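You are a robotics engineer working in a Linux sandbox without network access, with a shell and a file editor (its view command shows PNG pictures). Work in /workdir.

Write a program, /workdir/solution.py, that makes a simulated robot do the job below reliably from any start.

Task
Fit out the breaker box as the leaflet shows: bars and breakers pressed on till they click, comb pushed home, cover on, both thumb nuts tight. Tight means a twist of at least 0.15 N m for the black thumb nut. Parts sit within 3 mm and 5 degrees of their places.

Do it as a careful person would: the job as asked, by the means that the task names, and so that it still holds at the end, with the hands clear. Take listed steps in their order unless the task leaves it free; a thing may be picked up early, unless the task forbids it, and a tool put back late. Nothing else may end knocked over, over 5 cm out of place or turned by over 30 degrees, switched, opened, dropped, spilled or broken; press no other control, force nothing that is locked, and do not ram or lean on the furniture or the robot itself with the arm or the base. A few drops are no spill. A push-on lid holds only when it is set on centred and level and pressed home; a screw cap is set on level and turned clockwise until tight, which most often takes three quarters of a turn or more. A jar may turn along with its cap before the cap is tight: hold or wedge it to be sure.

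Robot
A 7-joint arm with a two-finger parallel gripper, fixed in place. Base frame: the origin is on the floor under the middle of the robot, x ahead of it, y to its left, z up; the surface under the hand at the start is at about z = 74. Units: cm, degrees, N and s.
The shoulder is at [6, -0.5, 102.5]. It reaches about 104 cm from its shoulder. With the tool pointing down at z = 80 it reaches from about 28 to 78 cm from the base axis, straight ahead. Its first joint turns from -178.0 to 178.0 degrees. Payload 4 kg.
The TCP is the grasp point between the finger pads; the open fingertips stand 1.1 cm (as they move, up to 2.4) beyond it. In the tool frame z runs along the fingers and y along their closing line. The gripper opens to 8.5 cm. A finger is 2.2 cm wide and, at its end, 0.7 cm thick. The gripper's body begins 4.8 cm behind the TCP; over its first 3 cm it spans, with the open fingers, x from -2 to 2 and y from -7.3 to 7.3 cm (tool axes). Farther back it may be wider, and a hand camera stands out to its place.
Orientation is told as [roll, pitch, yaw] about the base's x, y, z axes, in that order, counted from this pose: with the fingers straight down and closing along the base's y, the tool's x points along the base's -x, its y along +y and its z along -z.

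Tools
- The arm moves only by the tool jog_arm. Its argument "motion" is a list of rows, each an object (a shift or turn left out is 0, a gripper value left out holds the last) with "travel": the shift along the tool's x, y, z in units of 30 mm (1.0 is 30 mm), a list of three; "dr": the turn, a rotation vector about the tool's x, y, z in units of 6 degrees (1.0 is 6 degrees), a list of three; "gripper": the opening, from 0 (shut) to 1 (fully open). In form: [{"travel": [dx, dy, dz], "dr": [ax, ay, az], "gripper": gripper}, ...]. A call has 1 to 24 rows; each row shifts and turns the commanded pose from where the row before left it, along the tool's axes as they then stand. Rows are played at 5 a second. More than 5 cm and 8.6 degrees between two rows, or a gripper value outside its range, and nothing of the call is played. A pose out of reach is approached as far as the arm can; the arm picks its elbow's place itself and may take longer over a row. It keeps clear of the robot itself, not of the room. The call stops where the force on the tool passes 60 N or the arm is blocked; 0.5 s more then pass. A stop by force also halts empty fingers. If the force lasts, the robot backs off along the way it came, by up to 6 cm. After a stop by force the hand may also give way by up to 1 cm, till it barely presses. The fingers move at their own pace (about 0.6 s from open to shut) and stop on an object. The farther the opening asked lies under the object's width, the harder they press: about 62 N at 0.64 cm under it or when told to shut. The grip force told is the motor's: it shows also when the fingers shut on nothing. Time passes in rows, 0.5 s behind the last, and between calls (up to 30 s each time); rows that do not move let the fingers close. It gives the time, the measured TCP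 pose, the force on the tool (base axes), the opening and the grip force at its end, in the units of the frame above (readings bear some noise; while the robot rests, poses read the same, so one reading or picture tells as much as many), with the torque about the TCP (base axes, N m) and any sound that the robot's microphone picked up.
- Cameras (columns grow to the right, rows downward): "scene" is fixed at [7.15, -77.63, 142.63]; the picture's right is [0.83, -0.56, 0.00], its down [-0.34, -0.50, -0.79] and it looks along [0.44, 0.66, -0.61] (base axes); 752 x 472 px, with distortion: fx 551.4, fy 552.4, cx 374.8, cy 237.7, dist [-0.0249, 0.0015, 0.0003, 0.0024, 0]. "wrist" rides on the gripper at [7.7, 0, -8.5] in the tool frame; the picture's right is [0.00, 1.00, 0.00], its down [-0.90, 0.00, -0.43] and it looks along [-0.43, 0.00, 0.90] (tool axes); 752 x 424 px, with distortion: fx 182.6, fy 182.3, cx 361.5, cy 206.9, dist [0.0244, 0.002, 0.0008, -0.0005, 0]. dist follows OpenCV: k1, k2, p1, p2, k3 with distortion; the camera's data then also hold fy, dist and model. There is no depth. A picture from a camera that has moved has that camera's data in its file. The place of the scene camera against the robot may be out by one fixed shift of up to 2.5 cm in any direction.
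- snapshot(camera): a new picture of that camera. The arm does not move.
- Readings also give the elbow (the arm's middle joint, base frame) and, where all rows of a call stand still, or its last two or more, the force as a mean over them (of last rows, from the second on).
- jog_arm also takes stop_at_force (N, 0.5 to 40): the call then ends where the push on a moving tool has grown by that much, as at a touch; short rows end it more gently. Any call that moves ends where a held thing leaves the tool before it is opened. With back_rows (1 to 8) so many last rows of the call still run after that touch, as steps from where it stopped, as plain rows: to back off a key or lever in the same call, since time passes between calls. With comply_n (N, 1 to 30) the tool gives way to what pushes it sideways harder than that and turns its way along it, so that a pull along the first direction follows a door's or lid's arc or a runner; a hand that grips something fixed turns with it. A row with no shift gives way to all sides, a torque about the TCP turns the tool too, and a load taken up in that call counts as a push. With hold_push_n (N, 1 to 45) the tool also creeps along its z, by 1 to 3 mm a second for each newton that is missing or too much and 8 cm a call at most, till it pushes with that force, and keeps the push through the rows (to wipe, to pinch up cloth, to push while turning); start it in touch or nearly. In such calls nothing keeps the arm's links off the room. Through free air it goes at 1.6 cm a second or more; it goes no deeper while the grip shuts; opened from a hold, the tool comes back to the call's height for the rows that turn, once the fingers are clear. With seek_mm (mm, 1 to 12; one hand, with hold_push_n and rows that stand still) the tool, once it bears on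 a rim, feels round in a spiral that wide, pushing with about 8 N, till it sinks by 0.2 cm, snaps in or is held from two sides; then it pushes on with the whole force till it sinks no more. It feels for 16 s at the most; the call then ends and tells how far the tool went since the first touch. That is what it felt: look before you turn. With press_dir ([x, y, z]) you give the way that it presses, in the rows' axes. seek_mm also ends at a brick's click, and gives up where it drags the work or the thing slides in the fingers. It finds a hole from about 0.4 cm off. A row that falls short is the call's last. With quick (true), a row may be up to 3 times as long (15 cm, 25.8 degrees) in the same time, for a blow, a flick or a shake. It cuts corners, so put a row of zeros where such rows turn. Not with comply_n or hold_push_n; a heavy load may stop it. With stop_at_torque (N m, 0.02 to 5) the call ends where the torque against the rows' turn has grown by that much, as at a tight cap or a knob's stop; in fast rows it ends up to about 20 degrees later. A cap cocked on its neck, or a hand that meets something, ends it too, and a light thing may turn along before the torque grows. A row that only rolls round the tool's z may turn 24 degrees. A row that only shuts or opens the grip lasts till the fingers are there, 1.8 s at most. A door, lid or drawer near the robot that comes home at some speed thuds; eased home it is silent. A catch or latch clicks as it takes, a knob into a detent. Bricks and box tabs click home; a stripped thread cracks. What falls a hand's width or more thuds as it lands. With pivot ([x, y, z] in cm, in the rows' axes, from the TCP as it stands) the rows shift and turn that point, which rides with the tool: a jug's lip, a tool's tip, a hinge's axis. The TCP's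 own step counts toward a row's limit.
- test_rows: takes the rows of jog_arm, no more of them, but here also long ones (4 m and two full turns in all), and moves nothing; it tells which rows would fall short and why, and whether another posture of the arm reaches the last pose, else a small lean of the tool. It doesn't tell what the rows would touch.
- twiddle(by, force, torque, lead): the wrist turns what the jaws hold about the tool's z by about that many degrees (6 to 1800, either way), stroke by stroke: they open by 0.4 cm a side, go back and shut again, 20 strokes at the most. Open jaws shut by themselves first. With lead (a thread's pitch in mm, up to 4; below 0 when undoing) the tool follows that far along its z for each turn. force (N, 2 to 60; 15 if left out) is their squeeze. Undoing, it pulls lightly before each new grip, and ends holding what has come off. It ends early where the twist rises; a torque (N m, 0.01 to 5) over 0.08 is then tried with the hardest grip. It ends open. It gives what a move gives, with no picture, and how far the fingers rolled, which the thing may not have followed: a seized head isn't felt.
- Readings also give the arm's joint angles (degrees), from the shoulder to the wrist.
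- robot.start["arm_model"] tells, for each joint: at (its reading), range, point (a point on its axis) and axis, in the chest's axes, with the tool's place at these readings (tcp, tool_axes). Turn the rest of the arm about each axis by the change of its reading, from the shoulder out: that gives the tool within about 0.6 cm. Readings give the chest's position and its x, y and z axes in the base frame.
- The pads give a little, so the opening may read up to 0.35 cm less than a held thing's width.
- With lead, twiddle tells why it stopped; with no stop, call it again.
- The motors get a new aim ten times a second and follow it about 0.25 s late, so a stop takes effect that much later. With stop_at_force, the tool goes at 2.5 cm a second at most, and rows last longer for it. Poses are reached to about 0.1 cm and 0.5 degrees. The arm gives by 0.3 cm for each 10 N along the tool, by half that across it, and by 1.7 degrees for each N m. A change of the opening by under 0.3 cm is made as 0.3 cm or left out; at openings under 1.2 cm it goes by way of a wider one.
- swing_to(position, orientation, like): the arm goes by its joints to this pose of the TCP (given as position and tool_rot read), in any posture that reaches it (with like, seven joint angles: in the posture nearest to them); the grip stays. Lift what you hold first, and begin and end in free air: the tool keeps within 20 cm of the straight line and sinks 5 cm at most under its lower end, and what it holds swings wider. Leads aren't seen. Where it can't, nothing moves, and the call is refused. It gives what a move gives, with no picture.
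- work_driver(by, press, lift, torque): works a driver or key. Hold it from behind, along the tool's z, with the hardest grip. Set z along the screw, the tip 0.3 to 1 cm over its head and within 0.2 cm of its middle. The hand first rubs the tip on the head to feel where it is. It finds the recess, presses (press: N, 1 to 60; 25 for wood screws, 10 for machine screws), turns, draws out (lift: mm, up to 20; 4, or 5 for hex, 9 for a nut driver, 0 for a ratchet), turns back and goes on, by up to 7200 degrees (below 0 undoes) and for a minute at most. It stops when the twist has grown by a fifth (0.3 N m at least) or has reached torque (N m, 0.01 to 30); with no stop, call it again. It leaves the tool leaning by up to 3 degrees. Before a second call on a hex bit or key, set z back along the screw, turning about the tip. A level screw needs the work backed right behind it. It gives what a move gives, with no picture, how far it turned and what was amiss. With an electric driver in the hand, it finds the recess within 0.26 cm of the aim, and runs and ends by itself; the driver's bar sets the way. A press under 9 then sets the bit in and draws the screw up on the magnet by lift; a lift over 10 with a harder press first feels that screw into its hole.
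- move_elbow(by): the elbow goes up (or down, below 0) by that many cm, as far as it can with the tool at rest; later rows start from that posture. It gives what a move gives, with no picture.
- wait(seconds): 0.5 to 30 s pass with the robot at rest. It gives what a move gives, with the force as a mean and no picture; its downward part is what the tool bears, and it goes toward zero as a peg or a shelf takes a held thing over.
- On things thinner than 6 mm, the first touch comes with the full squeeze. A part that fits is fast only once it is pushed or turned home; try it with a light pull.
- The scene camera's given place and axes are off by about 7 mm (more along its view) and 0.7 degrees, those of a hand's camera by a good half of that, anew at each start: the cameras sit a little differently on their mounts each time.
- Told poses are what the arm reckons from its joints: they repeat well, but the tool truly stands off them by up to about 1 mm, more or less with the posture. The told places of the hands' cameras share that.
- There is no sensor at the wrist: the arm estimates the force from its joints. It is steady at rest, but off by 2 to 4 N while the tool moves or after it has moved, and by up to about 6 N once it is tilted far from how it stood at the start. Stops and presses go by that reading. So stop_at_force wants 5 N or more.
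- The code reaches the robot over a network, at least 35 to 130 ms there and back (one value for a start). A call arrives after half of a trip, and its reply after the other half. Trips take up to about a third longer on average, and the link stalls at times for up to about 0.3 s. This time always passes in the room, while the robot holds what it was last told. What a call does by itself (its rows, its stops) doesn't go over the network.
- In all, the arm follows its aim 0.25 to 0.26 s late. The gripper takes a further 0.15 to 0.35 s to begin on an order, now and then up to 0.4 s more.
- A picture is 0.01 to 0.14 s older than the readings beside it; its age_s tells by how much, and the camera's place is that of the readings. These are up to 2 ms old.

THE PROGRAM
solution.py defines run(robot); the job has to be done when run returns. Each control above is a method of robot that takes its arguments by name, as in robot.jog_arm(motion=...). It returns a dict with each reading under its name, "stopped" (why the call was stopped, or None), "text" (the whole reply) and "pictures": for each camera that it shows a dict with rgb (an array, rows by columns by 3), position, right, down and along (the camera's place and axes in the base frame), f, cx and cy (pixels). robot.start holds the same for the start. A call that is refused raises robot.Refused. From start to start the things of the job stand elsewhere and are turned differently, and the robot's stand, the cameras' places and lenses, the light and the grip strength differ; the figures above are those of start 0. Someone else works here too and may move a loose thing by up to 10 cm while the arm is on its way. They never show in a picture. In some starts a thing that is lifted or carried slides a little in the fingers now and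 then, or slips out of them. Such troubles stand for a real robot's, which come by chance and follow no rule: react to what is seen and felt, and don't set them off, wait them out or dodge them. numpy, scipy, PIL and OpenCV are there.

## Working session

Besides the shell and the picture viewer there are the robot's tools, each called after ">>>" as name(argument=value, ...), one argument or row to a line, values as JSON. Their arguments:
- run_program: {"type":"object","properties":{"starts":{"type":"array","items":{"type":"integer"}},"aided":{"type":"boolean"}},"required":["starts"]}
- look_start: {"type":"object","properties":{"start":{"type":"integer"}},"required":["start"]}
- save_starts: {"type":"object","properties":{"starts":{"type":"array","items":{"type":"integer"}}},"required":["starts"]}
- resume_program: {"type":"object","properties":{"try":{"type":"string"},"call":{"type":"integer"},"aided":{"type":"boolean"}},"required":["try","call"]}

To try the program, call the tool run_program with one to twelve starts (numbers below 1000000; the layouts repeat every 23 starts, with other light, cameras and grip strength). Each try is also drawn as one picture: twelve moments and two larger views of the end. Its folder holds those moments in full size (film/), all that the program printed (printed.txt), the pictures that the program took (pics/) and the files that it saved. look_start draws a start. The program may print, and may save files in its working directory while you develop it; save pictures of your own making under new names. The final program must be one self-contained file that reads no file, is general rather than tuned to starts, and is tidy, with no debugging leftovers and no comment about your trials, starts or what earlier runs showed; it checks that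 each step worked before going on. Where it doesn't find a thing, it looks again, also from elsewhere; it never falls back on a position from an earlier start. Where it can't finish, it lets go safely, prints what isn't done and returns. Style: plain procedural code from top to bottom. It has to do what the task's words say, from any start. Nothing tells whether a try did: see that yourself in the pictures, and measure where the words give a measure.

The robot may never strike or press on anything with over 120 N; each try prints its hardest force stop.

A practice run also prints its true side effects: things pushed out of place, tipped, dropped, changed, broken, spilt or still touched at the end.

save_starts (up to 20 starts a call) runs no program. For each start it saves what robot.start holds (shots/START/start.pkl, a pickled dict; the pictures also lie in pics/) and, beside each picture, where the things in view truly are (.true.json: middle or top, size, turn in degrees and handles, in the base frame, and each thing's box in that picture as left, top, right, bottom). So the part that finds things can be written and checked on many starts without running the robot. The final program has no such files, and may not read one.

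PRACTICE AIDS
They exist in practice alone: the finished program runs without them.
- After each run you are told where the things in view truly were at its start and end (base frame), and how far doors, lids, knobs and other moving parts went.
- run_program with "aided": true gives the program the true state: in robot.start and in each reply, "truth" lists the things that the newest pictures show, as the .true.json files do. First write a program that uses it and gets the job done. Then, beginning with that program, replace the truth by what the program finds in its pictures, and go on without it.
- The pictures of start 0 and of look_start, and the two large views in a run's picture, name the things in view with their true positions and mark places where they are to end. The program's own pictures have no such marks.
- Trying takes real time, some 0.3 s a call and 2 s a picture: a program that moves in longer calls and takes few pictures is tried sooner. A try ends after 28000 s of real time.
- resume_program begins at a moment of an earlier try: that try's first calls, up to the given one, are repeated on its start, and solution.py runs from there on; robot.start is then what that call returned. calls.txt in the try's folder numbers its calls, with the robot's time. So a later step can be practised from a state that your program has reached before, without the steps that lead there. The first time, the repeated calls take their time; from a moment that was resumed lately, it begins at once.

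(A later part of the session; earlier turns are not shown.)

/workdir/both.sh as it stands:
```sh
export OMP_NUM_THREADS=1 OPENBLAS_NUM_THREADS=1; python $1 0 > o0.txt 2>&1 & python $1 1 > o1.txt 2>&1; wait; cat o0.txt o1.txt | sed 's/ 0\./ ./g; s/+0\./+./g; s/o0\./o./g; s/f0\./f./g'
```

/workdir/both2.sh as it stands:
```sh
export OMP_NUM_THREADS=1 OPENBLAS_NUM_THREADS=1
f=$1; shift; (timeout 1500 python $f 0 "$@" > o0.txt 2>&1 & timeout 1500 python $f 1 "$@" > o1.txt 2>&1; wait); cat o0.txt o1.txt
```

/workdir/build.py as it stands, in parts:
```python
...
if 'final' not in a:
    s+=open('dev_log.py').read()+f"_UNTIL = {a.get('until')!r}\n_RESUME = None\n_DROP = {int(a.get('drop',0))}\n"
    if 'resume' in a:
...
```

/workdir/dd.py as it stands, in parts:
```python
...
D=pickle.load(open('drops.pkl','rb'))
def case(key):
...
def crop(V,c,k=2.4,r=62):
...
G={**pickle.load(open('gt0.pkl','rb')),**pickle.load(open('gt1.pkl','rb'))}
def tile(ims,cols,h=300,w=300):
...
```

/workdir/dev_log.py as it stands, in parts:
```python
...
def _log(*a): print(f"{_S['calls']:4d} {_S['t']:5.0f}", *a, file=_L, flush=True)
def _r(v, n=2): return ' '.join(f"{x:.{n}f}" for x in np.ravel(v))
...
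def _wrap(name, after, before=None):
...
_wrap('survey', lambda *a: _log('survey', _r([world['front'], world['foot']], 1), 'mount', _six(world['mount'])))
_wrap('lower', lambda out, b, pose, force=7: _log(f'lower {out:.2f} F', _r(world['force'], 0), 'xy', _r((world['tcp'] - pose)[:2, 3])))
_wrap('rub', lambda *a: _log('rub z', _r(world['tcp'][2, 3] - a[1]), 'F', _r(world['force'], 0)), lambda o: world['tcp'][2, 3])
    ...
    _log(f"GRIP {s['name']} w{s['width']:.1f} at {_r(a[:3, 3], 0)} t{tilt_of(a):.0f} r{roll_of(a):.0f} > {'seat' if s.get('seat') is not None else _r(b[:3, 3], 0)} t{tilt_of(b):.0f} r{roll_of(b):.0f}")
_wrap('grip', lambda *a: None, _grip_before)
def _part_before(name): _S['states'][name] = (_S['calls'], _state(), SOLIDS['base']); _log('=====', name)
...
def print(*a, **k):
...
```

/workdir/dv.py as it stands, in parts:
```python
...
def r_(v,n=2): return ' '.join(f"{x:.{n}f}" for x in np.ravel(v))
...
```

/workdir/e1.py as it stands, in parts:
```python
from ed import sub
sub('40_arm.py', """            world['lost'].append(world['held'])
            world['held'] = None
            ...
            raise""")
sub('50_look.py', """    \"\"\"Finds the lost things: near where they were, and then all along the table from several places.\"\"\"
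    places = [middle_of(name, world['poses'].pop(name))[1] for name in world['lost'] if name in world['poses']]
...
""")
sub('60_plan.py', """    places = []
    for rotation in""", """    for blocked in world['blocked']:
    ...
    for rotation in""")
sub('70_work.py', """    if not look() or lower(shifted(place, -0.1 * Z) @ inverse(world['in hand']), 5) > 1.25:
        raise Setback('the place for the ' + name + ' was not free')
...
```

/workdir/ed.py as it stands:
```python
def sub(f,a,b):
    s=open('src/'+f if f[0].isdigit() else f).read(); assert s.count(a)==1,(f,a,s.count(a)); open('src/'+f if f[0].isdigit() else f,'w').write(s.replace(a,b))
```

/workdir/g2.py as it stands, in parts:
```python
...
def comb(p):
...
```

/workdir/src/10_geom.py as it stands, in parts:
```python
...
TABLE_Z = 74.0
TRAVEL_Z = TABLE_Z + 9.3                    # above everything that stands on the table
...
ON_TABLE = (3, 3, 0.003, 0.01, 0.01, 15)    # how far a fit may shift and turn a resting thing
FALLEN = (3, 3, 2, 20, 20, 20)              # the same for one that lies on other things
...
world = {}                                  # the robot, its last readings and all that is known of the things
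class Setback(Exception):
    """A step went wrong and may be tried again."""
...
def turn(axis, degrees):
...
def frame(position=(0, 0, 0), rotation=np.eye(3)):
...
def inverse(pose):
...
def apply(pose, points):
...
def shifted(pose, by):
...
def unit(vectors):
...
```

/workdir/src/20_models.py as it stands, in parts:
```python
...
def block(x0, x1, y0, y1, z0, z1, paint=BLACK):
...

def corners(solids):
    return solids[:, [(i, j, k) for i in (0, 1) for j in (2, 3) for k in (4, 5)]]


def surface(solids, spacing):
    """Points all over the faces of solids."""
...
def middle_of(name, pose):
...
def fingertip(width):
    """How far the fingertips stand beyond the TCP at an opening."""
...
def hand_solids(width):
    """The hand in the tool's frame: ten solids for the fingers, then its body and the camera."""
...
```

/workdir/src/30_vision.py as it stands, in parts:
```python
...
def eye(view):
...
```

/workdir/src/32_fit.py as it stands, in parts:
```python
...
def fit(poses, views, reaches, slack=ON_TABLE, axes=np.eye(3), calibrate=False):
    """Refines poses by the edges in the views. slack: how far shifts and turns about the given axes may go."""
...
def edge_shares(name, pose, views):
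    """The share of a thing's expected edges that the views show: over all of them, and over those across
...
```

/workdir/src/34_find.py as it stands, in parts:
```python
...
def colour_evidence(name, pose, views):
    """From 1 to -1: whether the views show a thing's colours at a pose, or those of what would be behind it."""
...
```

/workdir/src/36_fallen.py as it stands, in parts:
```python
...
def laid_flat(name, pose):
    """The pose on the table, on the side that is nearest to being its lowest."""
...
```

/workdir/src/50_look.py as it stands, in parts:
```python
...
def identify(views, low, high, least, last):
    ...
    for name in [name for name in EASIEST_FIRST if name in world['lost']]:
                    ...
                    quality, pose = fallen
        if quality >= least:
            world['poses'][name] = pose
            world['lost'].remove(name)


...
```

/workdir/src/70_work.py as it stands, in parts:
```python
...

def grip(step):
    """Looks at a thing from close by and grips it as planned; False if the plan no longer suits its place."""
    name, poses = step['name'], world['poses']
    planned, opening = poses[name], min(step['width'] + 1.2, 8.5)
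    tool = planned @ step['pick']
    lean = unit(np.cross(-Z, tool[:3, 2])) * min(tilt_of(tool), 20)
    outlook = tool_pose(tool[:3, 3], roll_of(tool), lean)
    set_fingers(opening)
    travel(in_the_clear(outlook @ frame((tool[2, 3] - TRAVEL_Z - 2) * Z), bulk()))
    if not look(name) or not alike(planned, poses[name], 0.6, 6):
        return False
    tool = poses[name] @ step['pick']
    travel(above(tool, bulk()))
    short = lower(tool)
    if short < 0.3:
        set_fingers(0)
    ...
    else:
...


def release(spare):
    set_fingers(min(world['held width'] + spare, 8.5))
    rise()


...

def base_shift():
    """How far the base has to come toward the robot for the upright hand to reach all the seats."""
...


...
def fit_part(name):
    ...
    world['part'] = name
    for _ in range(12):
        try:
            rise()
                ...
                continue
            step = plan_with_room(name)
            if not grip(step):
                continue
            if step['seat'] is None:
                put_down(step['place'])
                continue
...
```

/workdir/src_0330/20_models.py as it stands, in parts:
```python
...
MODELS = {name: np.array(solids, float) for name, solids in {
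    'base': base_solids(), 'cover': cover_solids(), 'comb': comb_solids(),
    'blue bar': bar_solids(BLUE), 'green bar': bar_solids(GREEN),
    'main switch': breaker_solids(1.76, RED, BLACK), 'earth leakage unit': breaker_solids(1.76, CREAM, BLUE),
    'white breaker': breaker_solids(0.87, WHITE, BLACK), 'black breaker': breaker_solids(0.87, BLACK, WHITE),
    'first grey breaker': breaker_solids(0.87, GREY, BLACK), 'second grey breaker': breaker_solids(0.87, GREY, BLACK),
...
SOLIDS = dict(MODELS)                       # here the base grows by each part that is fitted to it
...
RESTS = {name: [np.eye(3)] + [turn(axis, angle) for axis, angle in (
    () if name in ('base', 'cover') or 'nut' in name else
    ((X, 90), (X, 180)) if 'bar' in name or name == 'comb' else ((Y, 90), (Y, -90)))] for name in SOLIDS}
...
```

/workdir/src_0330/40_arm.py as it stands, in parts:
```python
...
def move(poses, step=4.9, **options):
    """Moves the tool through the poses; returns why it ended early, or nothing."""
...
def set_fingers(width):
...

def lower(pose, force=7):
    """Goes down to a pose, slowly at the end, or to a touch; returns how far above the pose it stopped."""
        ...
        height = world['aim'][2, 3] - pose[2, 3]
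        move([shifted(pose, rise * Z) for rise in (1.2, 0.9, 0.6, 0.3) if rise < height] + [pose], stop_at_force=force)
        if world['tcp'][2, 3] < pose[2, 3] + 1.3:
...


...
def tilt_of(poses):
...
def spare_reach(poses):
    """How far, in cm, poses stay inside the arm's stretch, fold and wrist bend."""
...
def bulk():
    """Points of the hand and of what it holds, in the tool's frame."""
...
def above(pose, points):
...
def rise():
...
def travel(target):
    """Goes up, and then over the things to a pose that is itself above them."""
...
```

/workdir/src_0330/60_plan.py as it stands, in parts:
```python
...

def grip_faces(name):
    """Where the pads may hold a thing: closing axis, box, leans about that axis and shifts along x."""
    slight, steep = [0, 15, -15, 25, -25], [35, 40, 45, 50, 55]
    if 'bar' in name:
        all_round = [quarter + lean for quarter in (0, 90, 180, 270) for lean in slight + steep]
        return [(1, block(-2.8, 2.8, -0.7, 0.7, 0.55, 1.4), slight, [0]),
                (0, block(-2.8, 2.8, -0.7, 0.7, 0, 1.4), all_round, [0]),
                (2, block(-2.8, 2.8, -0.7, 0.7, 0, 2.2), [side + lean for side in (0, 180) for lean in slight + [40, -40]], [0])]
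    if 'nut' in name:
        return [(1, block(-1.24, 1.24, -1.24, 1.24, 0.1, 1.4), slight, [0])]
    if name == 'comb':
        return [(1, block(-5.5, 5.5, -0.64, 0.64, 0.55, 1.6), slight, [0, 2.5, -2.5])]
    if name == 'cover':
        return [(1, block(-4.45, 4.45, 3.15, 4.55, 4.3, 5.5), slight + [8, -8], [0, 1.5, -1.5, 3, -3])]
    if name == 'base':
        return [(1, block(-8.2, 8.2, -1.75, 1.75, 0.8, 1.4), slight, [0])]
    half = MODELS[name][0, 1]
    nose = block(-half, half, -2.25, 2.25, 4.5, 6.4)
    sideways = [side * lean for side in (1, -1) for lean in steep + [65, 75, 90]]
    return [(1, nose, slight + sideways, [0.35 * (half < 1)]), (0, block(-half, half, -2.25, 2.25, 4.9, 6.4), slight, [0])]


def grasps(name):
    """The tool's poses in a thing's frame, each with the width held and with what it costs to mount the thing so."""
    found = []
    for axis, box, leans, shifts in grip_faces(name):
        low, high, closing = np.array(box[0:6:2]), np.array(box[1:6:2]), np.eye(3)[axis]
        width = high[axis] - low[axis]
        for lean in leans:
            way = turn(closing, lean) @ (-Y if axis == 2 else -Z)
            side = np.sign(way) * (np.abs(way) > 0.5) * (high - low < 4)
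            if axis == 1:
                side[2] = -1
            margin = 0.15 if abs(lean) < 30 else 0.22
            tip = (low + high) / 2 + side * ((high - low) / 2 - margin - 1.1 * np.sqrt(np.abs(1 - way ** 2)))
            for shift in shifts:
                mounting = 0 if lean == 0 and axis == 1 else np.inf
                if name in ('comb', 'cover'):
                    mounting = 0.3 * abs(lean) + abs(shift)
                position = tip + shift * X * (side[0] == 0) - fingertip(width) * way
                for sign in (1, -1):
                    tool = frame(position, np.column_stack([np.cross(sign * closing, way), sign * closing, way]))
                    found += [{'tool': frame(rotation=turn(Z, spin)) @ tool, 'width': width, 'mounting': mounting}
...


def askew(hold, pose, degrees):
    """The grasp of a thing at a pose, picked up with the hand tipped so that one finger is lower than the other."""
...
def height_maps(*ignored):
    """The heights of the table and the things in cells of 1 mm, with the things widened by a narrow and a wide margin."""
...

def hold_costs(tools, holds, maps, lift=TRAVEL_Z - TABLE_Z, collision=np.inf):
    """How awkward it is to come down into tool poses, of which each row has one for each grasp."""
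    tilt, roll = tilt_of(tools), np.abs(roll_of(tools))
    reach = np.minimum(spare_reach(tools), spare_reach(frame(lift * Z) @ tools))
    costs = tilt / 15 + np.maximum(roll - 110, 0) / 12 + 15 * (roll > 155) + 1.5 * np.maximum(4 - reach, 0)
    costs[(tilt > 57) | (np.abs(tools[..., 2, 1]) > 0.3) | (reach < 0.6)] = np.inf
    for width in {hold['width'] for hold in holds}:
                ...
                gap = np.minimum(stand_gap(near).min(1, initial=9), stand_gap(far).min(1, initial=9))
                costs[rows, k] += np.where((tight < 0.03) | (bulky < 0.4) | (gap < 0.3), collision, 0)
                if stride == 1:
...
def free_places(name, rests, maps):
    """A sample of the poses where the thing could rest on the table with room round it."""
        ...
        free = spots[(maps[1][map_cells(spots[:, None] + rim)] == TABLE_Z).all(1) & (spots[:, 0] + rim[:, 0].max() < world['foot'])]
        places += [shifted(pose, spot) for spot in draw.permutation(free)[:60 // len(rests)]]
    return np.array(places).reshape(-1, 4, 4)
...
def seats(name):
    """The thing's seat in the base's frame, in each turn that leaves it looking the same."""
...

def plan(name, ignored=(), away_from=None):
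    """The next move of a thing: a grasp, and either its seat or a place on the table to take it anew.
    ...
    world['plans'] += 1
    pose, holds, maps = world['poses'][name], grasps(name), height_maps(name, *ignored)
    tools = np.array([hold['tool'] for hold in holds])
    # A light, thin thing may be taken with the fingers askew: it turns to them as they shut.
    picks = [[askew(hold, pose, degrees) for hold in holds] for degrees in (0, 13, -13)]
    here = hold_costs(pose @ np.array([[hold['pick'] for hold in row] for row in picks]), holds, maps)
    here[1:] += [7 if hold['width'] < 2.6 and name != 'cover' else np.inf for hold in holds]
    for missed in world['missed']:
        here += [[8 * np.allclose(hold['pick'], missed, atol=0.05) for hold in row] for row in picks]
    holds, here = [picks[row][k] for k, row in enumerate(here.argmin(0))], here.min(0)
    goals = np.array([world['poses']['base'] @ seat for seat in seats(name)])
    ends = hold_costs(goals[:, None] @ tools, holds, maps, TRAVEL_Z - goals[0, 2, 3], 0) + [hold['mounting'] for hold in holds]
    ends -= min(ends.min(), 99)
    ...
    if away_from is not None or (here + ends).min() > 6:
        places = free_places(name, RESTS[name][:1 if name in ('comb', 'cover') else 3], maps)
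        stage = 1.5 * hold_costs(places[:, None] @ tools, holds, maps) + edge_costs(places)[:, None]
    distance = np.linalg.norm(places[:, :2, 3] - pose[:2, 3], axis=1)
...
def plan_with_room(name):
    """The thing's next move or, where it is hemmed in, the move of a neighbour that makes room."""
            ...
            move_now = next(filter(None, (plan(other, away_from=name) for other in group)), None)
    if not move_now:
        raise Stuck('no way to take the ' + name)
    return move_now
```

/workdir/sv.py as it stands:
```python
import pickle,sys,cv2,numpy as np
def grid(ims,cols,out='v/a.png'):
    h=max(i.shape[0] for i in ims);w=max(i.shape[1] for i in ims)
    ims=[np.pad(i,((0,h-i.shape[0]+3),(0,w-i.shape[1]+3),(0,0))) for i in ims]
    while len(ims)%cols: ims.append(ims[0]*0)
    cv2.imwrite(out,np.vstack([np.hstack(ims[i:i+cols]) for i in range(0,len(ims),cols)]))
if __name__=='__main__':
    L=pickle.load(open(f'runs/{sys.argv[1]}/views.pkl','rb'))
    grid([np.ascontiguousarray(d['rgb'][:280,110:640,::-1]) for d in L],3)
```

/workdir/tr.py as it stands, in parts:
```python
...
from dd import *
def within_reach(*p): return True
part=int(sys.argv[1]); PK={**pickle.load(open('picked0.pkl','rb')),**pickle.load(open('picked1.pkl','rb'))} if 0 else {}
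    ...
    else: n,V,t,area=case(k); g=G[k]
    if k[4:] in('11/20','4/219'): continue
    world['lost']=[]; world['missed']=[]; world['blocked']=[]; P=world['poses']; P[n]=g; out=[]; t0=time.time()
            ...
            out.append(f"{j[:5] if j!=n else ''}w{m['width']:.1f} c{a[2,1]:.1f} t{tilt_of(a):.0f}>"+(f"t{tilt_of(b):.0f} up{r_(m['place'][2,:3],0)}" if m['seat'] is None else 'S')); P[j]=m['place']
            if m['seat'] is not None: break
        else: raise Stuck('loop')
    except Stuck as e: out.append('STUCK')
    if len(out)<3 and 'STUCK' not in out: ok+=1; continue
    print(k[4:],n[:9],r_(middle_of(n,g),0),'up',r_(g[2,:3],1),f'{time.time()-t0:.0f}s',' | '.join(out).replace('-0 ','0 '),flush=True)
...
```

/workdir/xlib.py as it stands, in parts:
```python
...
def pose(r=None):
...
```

```bash
cd /workdir; export OMP_NUM_THREADS=1; sed -i 's/^def within_reach(\*p): return True/import dv; dv.within_reach=lambda *p: True/' tr.py; cat > /tmp/b.py <<'EOF'
from ed import sub
s=open('src/60_plan.py').read(); a=s.index('def grip_faces('); b=s.index('def askew(')
s=s[:a]+'''def grip_faces(name):
    """Where the pads may hold a thing: closing axis, box, leans about that axis, shifts along x, and how poor a hold it is."""
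    slight, steep = [0, 15, -15, 25, -25], [35, 40, 45, 50, 55]
    if 'bar' in name:
        all_round = [quarter + lean for quarter in (0, 90, 180, 270) for lean in slight + steep]
        flanks = [side + lean for side in (0, 180) for lean in slight + [40, -40]]
        return [(1, block(-2.8, 2.8, -0.7, 0.7, 0.55, 1.4), slight, [0], 0),
                (0, block(-2.8, 2.8, -0.7, 0.7, 0, 1.4), all_round, [0], 0),
                (2, block(-2.8, 2.8, -0.7, 0.7, 0, 2.2), flanks, [0], 0),
                (1, block(-2.8, 2.8, -0.7, 0.7, 0.3, 1.4), [180, 160, 200, 140, 220], [0, 1.7, -1.7], 8),
                (2, block(-2.8, 2.8, -0.4, 0.4, 0, 2.2), flanks, [1.7, -1.7], 8)]
    if 'nut' in name:
        return [(1, block(-1.24, 1.24, -1.24, 1.24, 0.1, 1.4), slight, [0], 0)]
    if name == 'comb':
        return [(1, block(-5.5, 5.5, -0.64, 0.64, 0.55, 1.6), slight, [0, 2.5, -2.5], 0),
                (1, block(-5.5, 5.5, -0.64, 0.64, 0.55, 1.6), slight + [40, -40], [4.3, -4.3], 12)]
    if name == 'cover':
        return [(1, block(-4.45, 4.45, 3.15, 4.55, 4.3, 5.5), slight + [8, -8], [0, 1.5, -1.5, 3, -3], 0)]
    if name == 'base':
        return [(1, block(-8.2, 8.2, -1.75, 1.75, 0.8, 1.4), slight, [0], 0)]
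    half, fan = MODELS[name][0, 1], np.arange(-105, 106, 15)
    sideways = [side * lean for side in (1, -1) for lean in steep + [65, 75, 90]]
    return [(1, block(-half, half, -2.25, 2.25, 4.5, 6.4), slight + sideways, [0.35 * (half < 1)], 0),
            (0, block(-half, half, -2.25, 2.25, 4.9, 6.4), slight, [0], 0),
            (1, block(-0.45, 0.45, -2.25, 2.25, 4.5, 6.4), [60, 75, 90, 105, -60, -75, -90, -105], [0], 12),
            (0, block(-half, half, -4, 4, 0, 4.5), np.arange(0, 360, 22.5), [0], 12),
            (2, block(-0.45, 0.45, 2.4, 4.6, 0, 4.5), fan, [0], 12),
            (2, block(-0.45, 0.45, -4.6, -2.4, 0, 4.5), fan + 180, [0], 12)]


def grasps(name):
    """The tool's poses in a thing's frame, each with the width held and with what it costs to take and to mount the thing so."""
    found = []
    for axis, box, leans, shifts, handicap in grip_faces(name):
        low, high, closing = np.array(box[0:6:2]), np.array(box[1:6:2]), np.eye(3)[axis]
        width = high[axis] - low[axis]
        for lean in leans:
            way = turn(closing, lean) @ (-Y if axis == 2 else -Z)
            side = np.sign(way) * (np.abs(way) > 0.5) * (high - low < 4)
            if axis == 1 and abs(lean) < 120:
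                side[2] = -1
            margin = 0.15 if abs(lean) < 30 else 0.22
            tip = (low + high) / 2 + side * ((high - low) / 2 - margin - 1.1 * np.sqrt(np.abs(1 - way ** 2)))
            for shift in shifts:
                mounting = 0 if lean == 0 and axis == 1 else np.inf
                if name in ('comb', 'cover') and not handicap:
                    mounting = 0.3 * abs(lean) + abs(shift)
                elif handicap:
                    mounting = np.inf
                position = tip + shift * X * (side[0] == 0) - fingertip(width) * way
                for sign in (1, -1):
                    tool = frame(position, np.column_stack([np.cross(sign * closing, way), sign * closing, way]))
                    found += [{'tool': frame(rotation=turn(Z, spin)) @ tool, 'width': width, 'handicap': handicap, 'mounting': mounting}
                              for spin in range(0, 180 if 'nut' in name else 1, 30)]
    return found


'''+s[b:]
open('src/60_plan.py','w').write(s)
sub('60_plan.py','''                mounting = 0 if lean == 0 and axis == 1 else np.inf
                if name in ('comb', 'cover') and not handicap:
                    mounting = 0.3 * abs(lean) + abs(shift)
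                elif handicap:
                    mounting = np.inf
''','''                mounting = 0.3 * abs(lean) + abs(shift) if name in ('comb', 'cover') else 0 if lean == 0 else np.inf
                mounting += np.inf if handicap or axis != 1 else 0
''')
sub('60_plan.py','''    costs = tilt / 15 + np.maximum(roll - 110, 0) / 12 + 15 * (roll > 155) + 1.5 * np.maximum(4 - reach, 0)
    costs[(tilt > 57) | (np.abs(tools[..., 2, 1]) > 0.3) | (reach < 0.6)] = np.inf''','''    slope = np.abs(tools[..., 2, 1])
    costs = tilt / 15 + np.maximum(roll - 110, 0) / 12 + 15 * (roll > 155) + 1.5 * np.maximum(4 - reach, 0)
    costs += 30 * slope * (slope > 0.3) + [hold.get('handicap', 0) for hold in holds]
    costs[(tilt > 57) | (slope > 0.72) | (reach < 0.6)] = np.inf''')
sub('60_plan.py',"[7 if hold['width'] < 2.6 and name != 'cover' else np.inf for hold in holds]","[np.inf if name == 'cover' else 7 if hold['width'] < 2.6 else 25 for hold in holds]")
sub('60_plan.py',"# A light, thin thing may be taken","# A light thing may be taken")
sub('60_plan.py','''        places = free_places(name, RESTS[name][:1 if name in ('comb', 'cover') else 3], maps)
''','''        rests = RESTS[name][:1] if name in ('comb', 'cover') else RESTS[name]
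        if MODELS[name][:, 5].max() > 7 and pose[2, 2] < -0.5:
            rests = [turn(X, 90), turn(X, -90)] + rests
        places = free_places(name, rests, maps)
''')
sub('60_plan.py',"[:60 // len(rests)]]","[:max(60 // len(rests), 20)]]")
EOF
bash both2.sh tr.py > base_tr.txt; cat base_tr.txt | cut -c1-170; PYTHONPATH=. python /tmp/b.py
```

```text
11/15 blue bar 64 15 75 up 0.0 1.0 0.0 7s seconw4.5 c-0.0 t0>t0 up0 0 1 | w5.6 c0.0 t13>t15 up0 1 0 | w5.6 c0.0 t40>t50 up0 0 1 | w1.4 c0.0 t0>S
11/91 second nu 78 -19 75 up -0.5 -0.0 0.8 23s STUCK
12/167 second gr 63 40 75 up -1.0 -0.0 -0.0 3s w4.5 c-0.0 t1>t0 up-1 0 0 | w4.5 c0.0 t55>t35 up0 0 1 | w4.5 c0.0 t0>S
16/160 comb 72 23 75 up -0.0 1.0 -0.1 12s STUCK
18/15 blue bar 55 52 75 up -0.0 -1.0 0.0 5s w5.6 c-0.0 t52>t40 up0 0 -1 | w5.6 c0.0 t55>t35 up0 1 0 | w5.6 c0.0 t35>t55 up0 0 1 | w1.4 c0.0 t0>S
2/25 green bar 42 46 75 up -0.0 -0.1 -1.0 6s w5.6 c0.0 t6>t0 up0 0 -1 | w5.6 c0.0 t55>t35 up0 1 0 | w5.6 c0.0 t35>t55 up0 0 1 | w1.4 c0.0 t0>S
22/141 comb 59 51 75 up -0.0 -0.0 -1.0 17s STUCK
22/211 first nut 61 -32 75 up -1.0 -0.0 -0.0 26s STUCK
22/26 green bar 60 29 75 up -0.0 1.0 0.0 4s w5.6 c-0.0 t2>t0 up0 1 0 | w5.6 c0.0 t55>t35 up0 0 1 | w1.4 c0.0 t0>S
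22/45 earth lea 63 32 77 up 0.0 -0.2 -1.0 10s STUCK
7/26 green bar 54 51 75 up -0.0 -1.0 0.0 6s w5.6 c-0.0 t55>t35 up0 0 -1 | w5.6 c0.0 t35>t55 up0 1 0 | w2.2 c-0.0 t0>t0 up0 1 0 | w5.6 c0.0 t55>t35 up0 0 1 | w1.4 c0.0 t0>
7/41 earth lea 57 42 77 up -1.0 -0.3 -0.1 7s STUCK
7/97 comb 61 11 76 up 0.2 0.2 -0.9 12s STUCK
8/119 black bre 65 27 75 up 1.0 0.0 -0.0 2s w4.5 c0.0 t1>t0 up1 0 0 | w4.5 c0.0 t55>t35 up0 0 1 | w4.5 c0.0 t0>S
8/15 blue bar 55 12 75 up 0.0 1.0 -0.1 3s w2.2 c0.1 t4>t0 up0 1 0 | w5.6 c0.0 t55>t35 up0 0 1 | w1.4 c0.0 t0>S
short 21
12/26 green bar 56 48 75 up 0.0 -1.0 0.0 5s w5.6 c0.0 t55>t35 up0 0 -1 | w5.6 c0.0 t40>t50 up0 1 0 | w5.6 c0.0 t35>t55 up0 0 1 | w1.4 c0.0 t0>S
16/54 main swit 72 7 77 up -0.9 -0.0 0.3 1s w4.5 c-0.0 t4>t15 up-1 0 0 | w4.5 c0.0 t55>t35 up0 0 1 | w4.5 c0.0 t0>S
17/15 blue bar 59 23 75 up 0.0 1.0 -0.1 3s w2.2 c-0.1 t16>t15 up0 1 0 | w5.6 c0.0 t55>t35 up0 0 1 | w1.4 c0.0 t0>S
Traceback (most recent call last):
  File "/workdir/tr.py", line 15, in <module>
    m=plan_with_room(n); j=m['name']; a=P[j]@m['pick']; b=m['place']@m['tool']
  File "src/60_plan.py", line 175, in plan_with_room
    move_now = plan(name)
  File "src/60_plan.py", line 141, in plan
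    goals = np.array([world['poses']['base'] @ seat for seat in seats(name)])
                      ~~~~~~~~~~~~~~^^^^^^^^
KeyError: 'base'
```

```bash
cd /workdir; export OMP_NUM_THREADS=1; bash both2.sh tr.py | cut -c1-190
```

```text
11/15 blue bar 64 15 75 up 0.0 1.0 0.0 5s w5.6 c-0.2 t22>t15 up0 1 0 | w5.6 c0.0 t35>t55 up0 0 1 | w1.4 c0.0 t0>S
11/91 second nu 78 -19 75 up -0.5 -0.0 0.8 25s STUCK
12/167 second gr 63 40 75 up -1.0 -0.0 -0.0 6s w4.5 c-0.0 t1>t0 up-1 0 0 | w4.5 c0.0 t55>t35 up0 0 1 | w4.5 c0.0 t0>S
16/160 comb 72 23 75 up -0.0 1.0 -0.1 24s STUCK
18/15 blue bar 55 52 75 up -0.0 -1.0 0.0 10s w5.6 c-0.0 t52>t40 up0 0 -1 | w5.6 c0.0 t55>t35 up0 1 0 | w5.6 c0.0 t35>t55 up0 0 1 | w1.4 c0.0 t0>S
2/25 green bar 42 46 75 up -0.0 -0.1 -1.0 11s w5.6 c0.0 t6>t0 up0 0 -1 | w5.6 c0.0 t55>t35 up0 1 0 | w5.6 c0.0 t35>t55 up0 0 1 | w1.4 c0.0 t0>S
22/141 comb 59 51 75 up -0.0 -0.0 -1.0 32s STUCK
22/211 first nut 61 -32 75 up -1.0 -0.0 -0.0 22s STUCK
22/26 green bar 60 29 75 up -0.0 1.0 0.0 6s w5.6 c-0.0 t2>t0 up0 1 0 | w5.6 c0.0 t55>t35 up0 0 1 | w1.4 c0.0 t0>S
22/45 earth lea 63 32 77 up 0.0 -0.2 -1.0 6s w3.5 c-0.0 t54>t23 up0 -1 0 | w3.5 c0.0 t45>t45 up0 0 1 | w4.5 c0.0 t0>S
7/26 green bar 54 51 75 up -0.0 -1.0 0.0 9s w5.6 c-0.0 t55>t35 up0 0 -1 | w5.6 c0.0 t35>t55 up0 1 0 | w2.2 c-0.0 t0>t0 up0 1 0 | w5.6 c0.0 t55>t35 up0 0 1 | w1.4 c0.0 t0>S
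7/41 earth lea 57 42 77 up -1.0 -0.3 -0.1 4s w4.5 c-0.3 t26>t15 up-1 0 0 | w4.5 c0.0 t55>t35 up0 0 1 | w4.5 c0.0 t0>S
7/97 comb 61 11 76 up 0.2 0.2 -0.9 20s STUCK
8/119 black bre 65 27 75 up 1.0 0.0 -0.0 4s w4.5 c0.0 t1>t0 up1 0 0 | w4.5 c0.0 t55>t35 up0 0 1 | w4.5 c0.0 t0>S
8/15 blue bar 55 12 75 up 0.0 1.0 -0.1 4s w2.2 c0.1 t4>t0 up0 1 0 | w5.6 c0.0 t55>t35 up0 0 1 | w1.4 c0.0 t0>S
short 21
12/26 green bar 56 48 75 up 0.0 -1.0 0.0 8s w5.6 c0.0 t55>t35 up0 0 -1 | w5.6 c0.0 t40>t50 up0 1 0 | w5.6 c0.0 t35>t55 up0 0 1 | w1.4 c0.0 t0>S
16/54 main swit 72 7 77 up -0.9 -0.0 0.3 3s w4.5 c-0.0 t4>t15 up-1 0 0 | w4.5 c0.0 t55>t35 up0 0 1 | w4.5 c0.0 t0>S
17/15 blue bar 59 23 75 up 0.0 1.0 -0.1 5s w2.2 c-0.1 t16>t15 up0 1 0 | w5.6 c0.0 t55>t35 up0 0 1 | w1.4 c0.0 t0>S
Traceback (most recent call last):
  File "/workdir/tr.py", line 15, in <module>
    m=plan_with_room(n); j=m['name']; a=P[j]@m['pick']; b=m['place']@m['tool']
  File "src/60_plan.py", line 187, in plan_with_room
    move_now = plan(name)
  File "src/60_plan.py", line 150, in plan
    goals = np.array([world['poses']['base'] @ seat for seat in seats(name)])
                      ~~~~~~~~~~~~~~^^^^^^^^
KeyError: 'base'
```

```bash
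cd /workdir; export OMP_NUM_THREADS=1; python - <<'EOF'
from ed import sub
sub('60_plan.py',"""        return [(1, block(-1.24, 1.24, -1.24, 1.24, 0.1, 1.4), slight, [0], 0)]""","""        return [(1, block(-1.24, 1.24, -1.24, 1.24, 0.1, 1.4), slight, [0], 0),
                (1, block(-1.24, 1.24, -1.24, 1.24, 0, 1.4), [45, 55, 90, 135, 180, -45, -55, -90, -135], [0], 8)]""")
sub('60_plan.py',"""        if MODELS[name][:, 5].max() > 7 and pose[2, 2] < -0.5:
            rests = [turn(X, 90), turn(X, -90)] + rests
""","""        if pose[2, 2] < -0.5 and 'bar' not in name:
            rests = rests + [turn(X, 90), turn(X, -90)]
""")
s=open('tr.py').read().replace("if k[4:] in('11/20','4/219'): continue","if k[4:] in('11/20','4/219') or 'base' not in world['poses']: continue").replace("len(out)<3 and","(len(out)<3 or 'bar' in n or out[0][:10] in('w4.5 c0.0 ','w4.5 c-0.0')) and k[:3]=='031' and")
open('tr.py','w').write(s)
EOF
bash both2.sh tr.py | cut -c1-190
```

```text
11/91 second nu 78 -19 75 up -0.5 -0.0 0.8 34s STUCK
16/160 comb 72 23 75 up -0.0 1.0 -0.1 23s STUCK
22/141 comb 59 51 75 up -0.0 -0.0 -1.0 9s STUCK
22/211 first nut 61 -32 75 up -1.0 -0.0 -0.0 33s STUCK
22/45 earth lea 63 32 77 up 0.0 -0.2 -1.0 6s w3.5 c-0.0 t54>t23 up0 -1 0 | w3.5 c0.0 t45>t45 up0 0 1 | w4.5 c0.0 t0>S
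7/41 earth lea 57 42 77 up -1.0 -0.3 -0.1 4s w4.5 c-0.3 t26>t15 up-1 0 0 | w4.5 c0.0 t55>t35 up0 0 1 | w4.5 c0.0 t0>S
7/97 comb 61 11 76 up 0.2 0.2 -0.9 6s STUCK
short 29
17/43 main swit 70 48 76 up -1.0 -0.0 -0.0 18s STUCK
18/60 first gre 57 14 76 up 0.9 -0.1 -0.4 6s w4.5 c0.4 t26>t15 up1 0 0 | w4.5 c0.0 t55>t35 up0 0 1 | w4.5 c0.0 t0>S
7/37 main swit 69 13 77 up 1.0 0.3 0.1 4s w4.5 c0.1 t16>t0 up1 0 0 | w4.5 c0.0 t55>t35 up0 0 1 | w4.5 c0.0 t0>S
8/130 comb 63 15 75 up -0.0 1.0 -0.0 16s STUCK
66/0 earth lea 79 5 76 up 1.0 -0.0 0.0 3s w4.5 c-0.2 t20>t15 up1 0 0 | w4.5 c0.0 t40>t50 up0 0 1 | w4.5 c0.0 t0>S
short 28
```

```bash
cd /workdir; export OMP_NUM_THREADS=1; cat > x.py <<'EOF'
from dd import *
import dv; dv.within_reach=lambda *p: True
np.set_printoptions(precision=2,suppress=True,linewidth=170)
ims=[]
for k in sys.argv[1:]:
    k='031/'+k; n,V,t,area=case(k); g=G[k]; world.update(lost=[],missed=[],blocked=[]); world['poses'][n]=g
    holds=grasps(n); T=np.array([g@h['tool'] for h in holds]); maps=height_maps(n); c=hold_costs(T[None],holds,maps,collision=1000)[0]
    print(k,n,middle_of(n,g),'foot',world['foot'],'low',apply(g,corners(SOLIDS[n]).reshape(-1,3))[:,2].min())
    for i in np.argsort(c+1000*np.isinf(c)*0)[:4]: print(f"  w{holds[i]['width']:.1f} c{c[i]:.0f} t{tilt_of(T[i]):.0f} reach{spare_reach(T[i]):.1f} {spare_reach(shifted(T[i],9.3*Z)):.1f}",holds[i]['tool'][:3,2],'low',apply(T[i],surface(hand_solids(holds[i]['width']+1.2),.5))[:,2].min().round(2))
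    ims.append(crop(V,t['centre']))
tile(ims,4,260,260)
EOF
python x.py 22/211 17/43 11/91
```

```text
031/22/211 first nut [ 60.82 -31.67  75.24] foot 68.0500000000001 low 73.94027466681791
  w2.5 c8 t1 reach9.7 8.3 [ 1.  0. -0.] low 74.28
  w2.5 c12 t1 reach9.7 8.3 [ 1.  0. -0.] low 74.28
  w2.5 c1017 t44 reach17.1 17.4 [0.71 0.   0.71] low 74.3
  w2.5 c2030 t30 reach15.6 14.7 [ 0.87  0.5  -0.  ] low 73.15
031/17/43 main switch [69.95 48.46 76.09] foot 68.3500000000001 low 74.2787285134913
  w4.5 c2025 t31 reach13.2 12.1 [ 0.87 -0.5   0.  ] low 75.98
  w4.5 c2025 t16 reach5.6 4.2 [ 0.97 -0.26  0.  ] low 76.0
  w4.5 c2025 t46 reach19.2 18.8 [ 0.71 -0.71  0.  ] low 75.95
  w4.5 c2044 t31 reach13.2 12.1 [ 0.87 -0.5   0.  ] low 75.98
031/11/91 second nut [ 78.03 -18.94  74.81] foot 71.35000000000011 low 73.89062252692823
  w2.5 c2036 t16 reach7.4 6.1 [ 0.37 -0.21 -0.91] low 74.16
  w2.5 c2036 t16 reach7.4 6.1 [ 0.37 -0.21 -0.91] low 74.16
  w2.5 c2037 t21 reach5.5 4.4 [ 0.22 -0.13 -0.97] low 73.83
  w2.5 c2037 t21 reach5.5 4.4 [ 0.22 -0.13 -0.97] low 73.83
```

View /workdir/v/a.png

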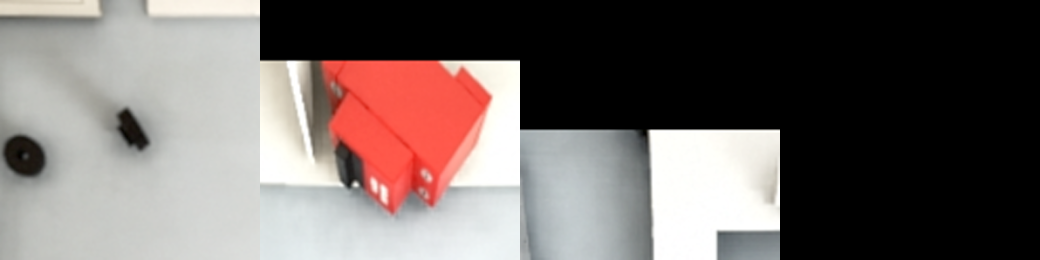

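```bash
cd /workdir; export OMP_NUM_THREADS=1; cat > x.py <<'EOF'
from dd import *
ims=[]
for k in sorted(G):
    if D[k]['name']!='comb': continue
    n,V,t,area=case(k); g=G[k]; m=frame(middle_of(n,np.eye(4))); out=[]
    for f in (np.eye(3),turn(Y,180),turn(X,180),turn(Z,180)):
        p=g@m@frame(rotation=f)@inverse(m); p=fit({n:p},V,(3,2,2),FALLEN if t['centre'][2]>75.2 else ON_TABLE)[n]; out.append('%.2f %.2f %.2f'%(*edge_shares(n,p,V)[:2],colour_evidence(n,p,V)))
    print(k,t['tilt'],' | '.join(out)); ims.append(crop(V,t['centre'],3,44))
tile(ims,4,260,260)
EOF
python x.py
```

```text
031/16/160 90 0.83 0.61 0.71 | 0.63 0.26 0.70 | 0.60 0.28 0.63 | 0.61 0.28 0.58
031/18/116 0 0.97 0.75 0.83 | 0.95 0.66 0.82 | 0.13 0.13 0.39 | 0.14 0.14 0.44
031/22/141 180 0.78 0.57 0.82 | 0.68 0.39 0.79 | 0.21 0.17 0.33 | 0.22 0.21 0.32
031/4/239 0 0.85 0.76 0.78 | 0.85 0.77 0.79 | 0.25 0.22 0.51 | 0.22 0.20 0.51
031/7/97 176 0.65 0.36 0.70 | 0.63 0.38 0.68 | 0.13 0.10 0.29 | 0.12 0.08 0.27
031/8/130 90 0.91 0.81 0.82 | 0.82 0.61 0.80 | 0.54 0.26 0.76 | 0.54 0.28 0.77
```

View /workdir/v/a.png

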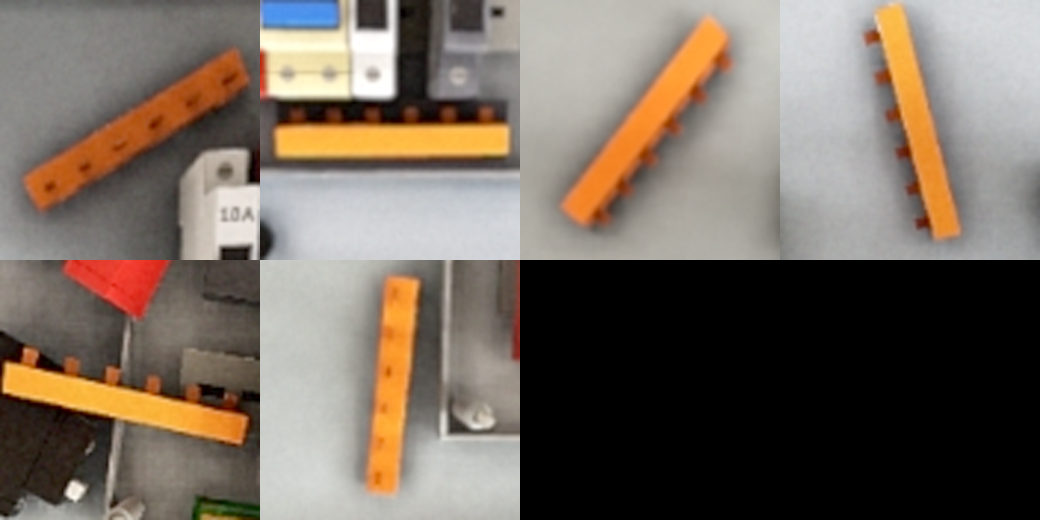

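```bash
cd /workdir; export OMP_NUM_THREADS=1; python - <<'EOF'
from ed import sub
# --- comb rolls
sub('20_models.py','''

def corners(''','''# The ways a toppled comb lies, each with the point to roll it by and the edge that it rolls over, toward upright.
COMB_ROLLS = [(233, (0, -0.46, -0.24), (0, 0.64, 1.6), 53), (180, (0, -0.34, 0), (0, -0.64, 1.6), 90),
              (90, (0, 0.64, 0.3), (0, -0.64, 0), 90)]


def corners(''')
sub('60_plan.py',"""slight + [40, -40], [4.3, -4.3], 12)]""","""slight + [40, -40], [4.3, -4.3], 12),
                (1, block(-5.5, 5.5, -0.64, 0.64, 0, 0.6), [180, 160, 200], [0, 2.5, -2.5, 4.3, -4.3], 8),
                (2, block(-5.5, 5.5, -0.6, 0.6, 0, 1.6), [0, 20, -20, 180, 160, 200], [0, 2.5, -2.5, 4.3, -4.3], 8)]""")
sub('60_plan.py','''def askew(''','''def roll_touches():
    """Like grasps: the tool's poses with the open fingertips, between the teeth, on the edge of a toppled comb."""
    found = []
    for lying, point, edge, degrees in COMB_ROLLS:
        _, ahead, up = turn(X, lying)
        for sign in (1, -1):
            tool = frame(point + 1.1 * ahead + fingertip(2.9) * up, np.column_stack([sign * ahead, sign * X, -up]))
            found.append({'tool': tool, 'width': 1.7, 'handicap': 0, 'mounting': 0, 'roll': (point, edge, degrees)})
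    return found


def askew(''')
sub('60_plan.py','''def hold_costs(tools, holds, maps, lift=TRAVEL_Z - TABLE_Z, collision=np.inf):
    """How awkward it is to come down into tool poses, of which each row has one for each grasp."""''','''def hold_costs(tools, holds, maps, lift=TRAVEL_Z - TABLE_Z, collision=np.inf, leeway=0):
    """How awkward it is to come down into tool poses, of which each row has one for each grasp.

    leeway: how far the hand may reach beyond the line of the stands' feet.
    """''')
sub('60_plan.py',"(gap < 0.3), collision","(gap < 0.3 - leeway), collision")
sub('60_plan.py','''def plan(name, ignored=(), away_from=None):''','''def plan(name, ignored=(), away_from=None, leeway=0):''')
sub('60_plan.py','''    pose, holds, maps = world['poses'][name], grasps(name), height_maps(name, *ignored)
''','''    pose, holds, maps = world['poses'][name], grasps(name), height_maps(name, *ignored)
    goals = np.array([world['poses']['base'] @ seat for seat in seats(name)])
    rests = RESTS[name][:1] if name in ('comb', 'cover') else RESTS[name]
    if name == 'comb' and pose[2, 2] < 0.5:
        holds, goals, rests = [dict(hold, mounting=np.inf) for hold in holds] + roll_touches(), pose[None], RESTS[name]
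    elif 'bar' not in name and pose[2, 2] < 0.7:
        rests = rests + [turn(X, 90), turn(X, -90)]
''')
sub('60_plan.py','''for row in picks]), holds, maps)
''','''for row in picks]), holds, maps, leeway=leeway)
''')
sub('60_plan.py','''    for missed in world['missed']:''','''    off_table = middle_of(name, pose)[2] > TABLE_Z + 1.25
    here += [np.inf if 'roll' in hold and (off_table or tilt_of(pose @ hold['tool']) > 15) else 0 for hold in holds]
    for missed in world['missed']:''')
sub('60_plan.py',"[np.inf if name == 'cover' else 7 if hold['width'] < 2.6 else 25 for hold in holds]","[np.inf if name == 'cover' or 'roll' in hold else 7 if hold['width'] < 2.6 else 25 for hold in holds]")
sub('60_plan.py','''    goals = np.array([world['poses']['base'] @ seat for seat in seats(name)])
    ends = hold''','''    ends = hold''')
sub('60_plan.py','''        rests = RESTS[name][:1] if name in ('comb', 'cover') else RESTS[name]
        if pose[2, 2] < -0.5 and 'bar' not in name:
            rests = rests + [turn(X, 90), turn(X, -90)]
''','')
sub('60_plan.py','''    if not move_now:
        raise Stuck''','''    move_now = move_now or plan(name, leeway=4)
    if not move_now:
        raise Stuck''')
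sub('70_work.py','''def grip(step):
    """Looks at a thing from close by and grips it as planned; False if the plan no longer suits its place."""
    name, poses = step['name'], world['poses']
    planned, opening = poses[name], min(step['width'] + 1.2, 8.5)
''','''def approach(step):
    """Looks at a thing from close by and comes over it as planned; False if the plan no longer suits its place."""
    name, poses = step['name'], world['poses']
    planned = poses[name]
''')
sub('70_work.py','''    set_fingers(opening)
    travel(in_the_clear''','''    set_fingers(step['width'] + 1.2)
    travel(in_the_clear''')
sub('70_work.py','''    tool = poses[name] @ step['pick']
    travel(above(tool, bulk()))
    short = lower(tool)
    if short < 0.3:''','''    travel(above(shifted(poses[name] @ step['pick'], 2.4 * way_out(tool)), bulk()))
    return True


def grip(step):
    """Grips a thing as planned; False if the plan no longer suits its place."""
    if not approach(step):
        return False
    name, poses = step['name'], world['poses']
    tool = poses[name] @ step['pick']
    if lower(tool, way=way_out(tool)) < 0.3:''')
sub('70_work.py','''    set_fingers(opening)
    raise Setback('the fingers missed''','''    set_fingers(step['width'] + 1.2)
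    raise Setback('the fingers missed''')
sub('70_work.py',"set_fingers(min(world['held width'] + spare, 8.5))","set_fingers(world['held width'] + spare)")
sub('70_work.py','''def base_shift():''','''def roll_comb(step):
    """Rolls a toppled comb over one of its edges with the fingertips."""
    if not approach(step):
        return
    pose, (point, edge, degrees) = world['poses']['comb'], step['roll']
    tool = pose @ step['tool']
    rolled = [pose @ frame(edge, turn(X, -share * degrees)) @ inverse(frame(edge)) for share in np.linspace(0, 1, 11)]
    path = [shifted(tool, apply(each, point) - apply(pose, point) - 0.15 * Z) for each in rolled[:8]]
    if lower(shifted(tool, 0.3 * Z)) < 0.3:
        ahead = unit((rolled[-1] - pose)[:3, 3] * [1, 1, 0])
        move(path + [shifted(path[-1], 0.8 * ahead + 0.4 * Z)], step=0.15)
    rise()
    world['poses']['comb'] = laid_flat('comb', rolled[-1])


def base_shift():''')
sub('70_work.py','''            step = plan_with_room(name)
''','''            step = plan_with_room(name)
            if 'roll' in step:
                roll_comb(step)
                continue
''')
sub('40_arm.py','''def lower(pose, force=7):''','''def way_out(tool):
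    """The shift that lifts the tool by 1 cm with its fingers sliding along what lies between them."""
    way = Z - tool[:3, 1] * tool[2, 1]
    return way / way[2]


def lower(pose, force=7, way=Z):''')
sub('40_arm.py',"move([shifted(pose, rise * Z) for rise in (1.2, 0.9, 0.6, 0.3) if rise < height] + [pose]","move([shifted(pose, rise * way) for rise in (2.4, 1.2, 0.9, 0.6, 0.3) if rise < height] + [pose]")
sub('50_look.py','''        if quality >= least:
''','''        if quality >= least and name == 'comb' and name in last and pose[2, 2] > 0.7:
            # Upside down it looks the same, so after a fall it is taken to be so and rolled by way of its back.
            if last[name][2, 3] > pose[2, 3] + 2.5 or last[name][2, 2] < -0.5:
                pose = pose @ frame(1.6 * Z, turn(Y, 180))
        if quality >= least:
''')
sub('70_work.py',"for _ in range(12):\n        try:","for _ in range(16):\n        try:")
s=open('dev_log.py').read().replace("lambda out, b, pose, force=7: _log","lambda out, b, pose, force=7, way=0: _log").replace("_wrap('grip', lambda *a: None, _grip_before)","_wrap('approach', lambda *a: None, _grip_before)\n_wrap('roll_comb', lambda out, b, s: _log('rolled', s['roll'], 'F', _r(world['force'], 0), 'up', _r(world['poses']['comb'][2, :3], 1)))")
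open('dev_log.py','w').write(s)
s=open('tr.py').read().replace("            if m['seat'] is not None: break\n","""            if 'roll' in m:
                _,e,d=m['roll']; P[j]=laid_flat(j,P[j]@frame(e,turn(X,-d))@inverse(frame(e))); out[-1]+='roll'+r_(P[j][2,:3],0); continue
            if m['seat'] is not None: break
""")
open('tr.py','w').write(s)
EOF
python - <<'EOF'
from dv import *
for h in roll_touches(): print(h['roll'],round(np.linalg.det(h['tool'][:3,:3]),2),h['tool'][:3,3].round(2))
for l,p,e,d in COMB_ROLLS:
    R=turn(X,l); print(l,R@p-R@e,(R@turn(X,-.7*d)@(np.array(p)-e)).round(2))
EOF
```

```text
((0, -0.46, -0.24), (0, 0.64, 1.6), 53) 1.0 [ 0.   -2.98 -0.76]
((0, -0.46, -0.24), (0, 0.64, 1.6), 53) 1.0 [ 0.   -2.98 -0.76]
((0, -0.34, 0), (0, -0.64, 1.6), 90) 1.0 [ 0.   -1.44 -2.32]
((0, -0.34, 0), (0, -0.64, 1.6), 90) 1.0 [ 0.   -1.44 -2.32]
((0, 0.64, 0.3), (0, -0.64, 0), 90) 1.0 [ 0.    2.96 -0.8 ]
((0, 0.64, 0.3), (0, -0.64, 0), 90) 1.0 [ 0.    2.96 -0.8 ]
233 [ 0.         -0.80749281  1.9858387 ] [0.   0.55 2.07]
180 [ 0.  -0.3  1.6] [0.   1.29 0.99]
90 [ 0.   -0.3   1.28] [0.   1.   0.85]
```

```bash
cd /workdir; export OMP_NUM_THREADS=1; bash both2.sh tr.py comb,nut,17/43,cover | cut -c1-220; bash both.sh tp.py > new_tp.txt; cut -c1-200 new_tp.txt | sed 's/@[-0-9,]*//g; s/r-\?[0-9]\+//g'; grep -c STUCK new_tp.txt; tr -cd '>' < base_tp.txt | wc -c;  tr -cd '>' < new_tp.txt | wc -c
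```

```text
11/91 second nu 78 -19 75 up -0.5 -0.0 0.8 39s STUCK
16/160 comb 72 23 75 up -0.0 1.0 -0.1 2s w1.6 c0.1 t4>t0 up0 1 0 | w1.7 c0.0 t0>Sroll0 0 1 | w1.3 c0.0 t0>S
22/141 comb 59 51 75 up -0.0 -0.0 -1.0 26s STUCK
22/211 first nut 61 -32 75 up -1.0 -0.0 -0.0 17s STUCK
short 6
7/97 comb 61 11 76 up 0.2 0.2 -0.9 3s w1.3 c0.2 t18>t0 up0 0 -1 | w1.7 c0.0 t0>Sroll0 1 0 | w1.7 c0.0 t0>Sroll0 0 1 | w1.3 c-0.0 t0>S
66/0 earth lea 79 5 76 up 1.0 -0.0 0.0 4s w4.5 c-0.2 t20>t15 up1 0 0 | w4.5 c0.0 t40>t50 up0 0 1 | w4.5 c0.0 t0>S
short 5
24 14 blubar w2.2 t0>t0 | blubar w5.6 t40>t50 | grebar w5.6 t35>t55 | com w1.3k t13>S | cov w1.4 t8>S
26 18 blubar w5.6 t0>t0 | blubar w5.6 t55>t35 | grebar w5.6 t0>t0 | grebar w5.6 t55>t35 | earlea w4.5 t40>t50 | cov w1.4 t8>S
28 28 blubar w5.6 t0>t0 | blubar w5.6 t55>t35 | grebar w5.6 t55>t35 | maiswi w4.5 t0>t0 | maiswi w4.5 t55>t35 | earlea w4.5 t0
30 12 blubar w2.2 t25>t25 | blubar w5.6 t35>t55 | grebar w2.2 t0>t0 | grebar w5.6 t55>t35
37 18 blubar w2.2 t0>t0 | blubar w5.6 t55>t35 | grebar w2.2 t0>t0 | grebar w5.6 t55>t35 | earlea w4.5 t55>t35 | com w1.3 t15>S | c
43 13 blubar w2.2 t0>t0 | blubar w5.6 t55>t35 | grebar w2.2 t15>t15 | grebar w5.6 t55>t35 | maiswi w3.5 t15>t15 | earlea w3.5 t15
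25 9 blubar w5.6 t55>t35 | grebar w5.6 t35>t55
27 8 blubar w5.6 t35>t55 | com w1.3k t13>S
29 12 blubar w2.2k t20>t15 | blubar w5.6 t50>t40 | grebar w5.6 t0>t0 | grebar w5.6 t55>t35
34 20 blubar w2.2 t15>t15 | blubar w5.6 t55>t35 | grebar w1.4k t13>S | maiswi w4.5 t45>t45 | earlea w4.5 t0>t0 | earlea w4.5 t55>t35
40 16 blubar w5.6 t55>t35 | maiswi w4.5 t35>t55 | earlea w4.5 t0>t0 | earlea w4.5 t35>t55
44 11 blubar w5.6 t55>t35 | grebar w2.2 t40>t40 | grebar w5.6 t55>t35 | earlea w3.5 t15>t15 | com w1.3k t20>S
0
63
62
```

```bash
cd /workdir; export OMP_NUM_THREADS=1; cat > x.py <<'EOF'
from dd import *
n,V,t,area=case('031/22/211'); world.update(lost=[],missed=[],blocked=[]); world['poses'][n]=G['031/22/211']; maps=height_maps(n); holds=grasps(n); tools=np.array([h['tool'] for h in holds])
for rest in (np.eye(3),turn(X,90)):
    P=free_places(n,[rest],maps); c=hold_costs(P[:,None]@tools,holds,maps); print(len(P),sorted({(round(float(np.degrees(np.arccos(-h['tool'][2,2]))))) for h,x in zip(holds,c.min(0)) if np.isfinite(x)}))
    for h in holds:
        if abs(h['tool'][2,2]+.707)<.01 and abs((P[0]@h['tool'])[2,1])<.1: print(apply(P[0]@h['tool'],surface(hand_solids(2.48),.3))[:,2].min().round(2),end=' ')
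print(list(world['poses']))
EOF
python x.py
```

```text
1440 [0, 15, 25, 45, 55]
74.22 74.22 74.22 74.22 74.22 74.22 74.22 74.22 74.22 74.22 74.22 74.22 74.22 74.22 74.22 74.22 74.22 74.22 74.22 74.22 74.22 74.22 74.22 74.22 1440 [45, 55, 90, 135]
74.26 74.26 46.78 46.78 ['base', 'second nut', 'first nut']
```

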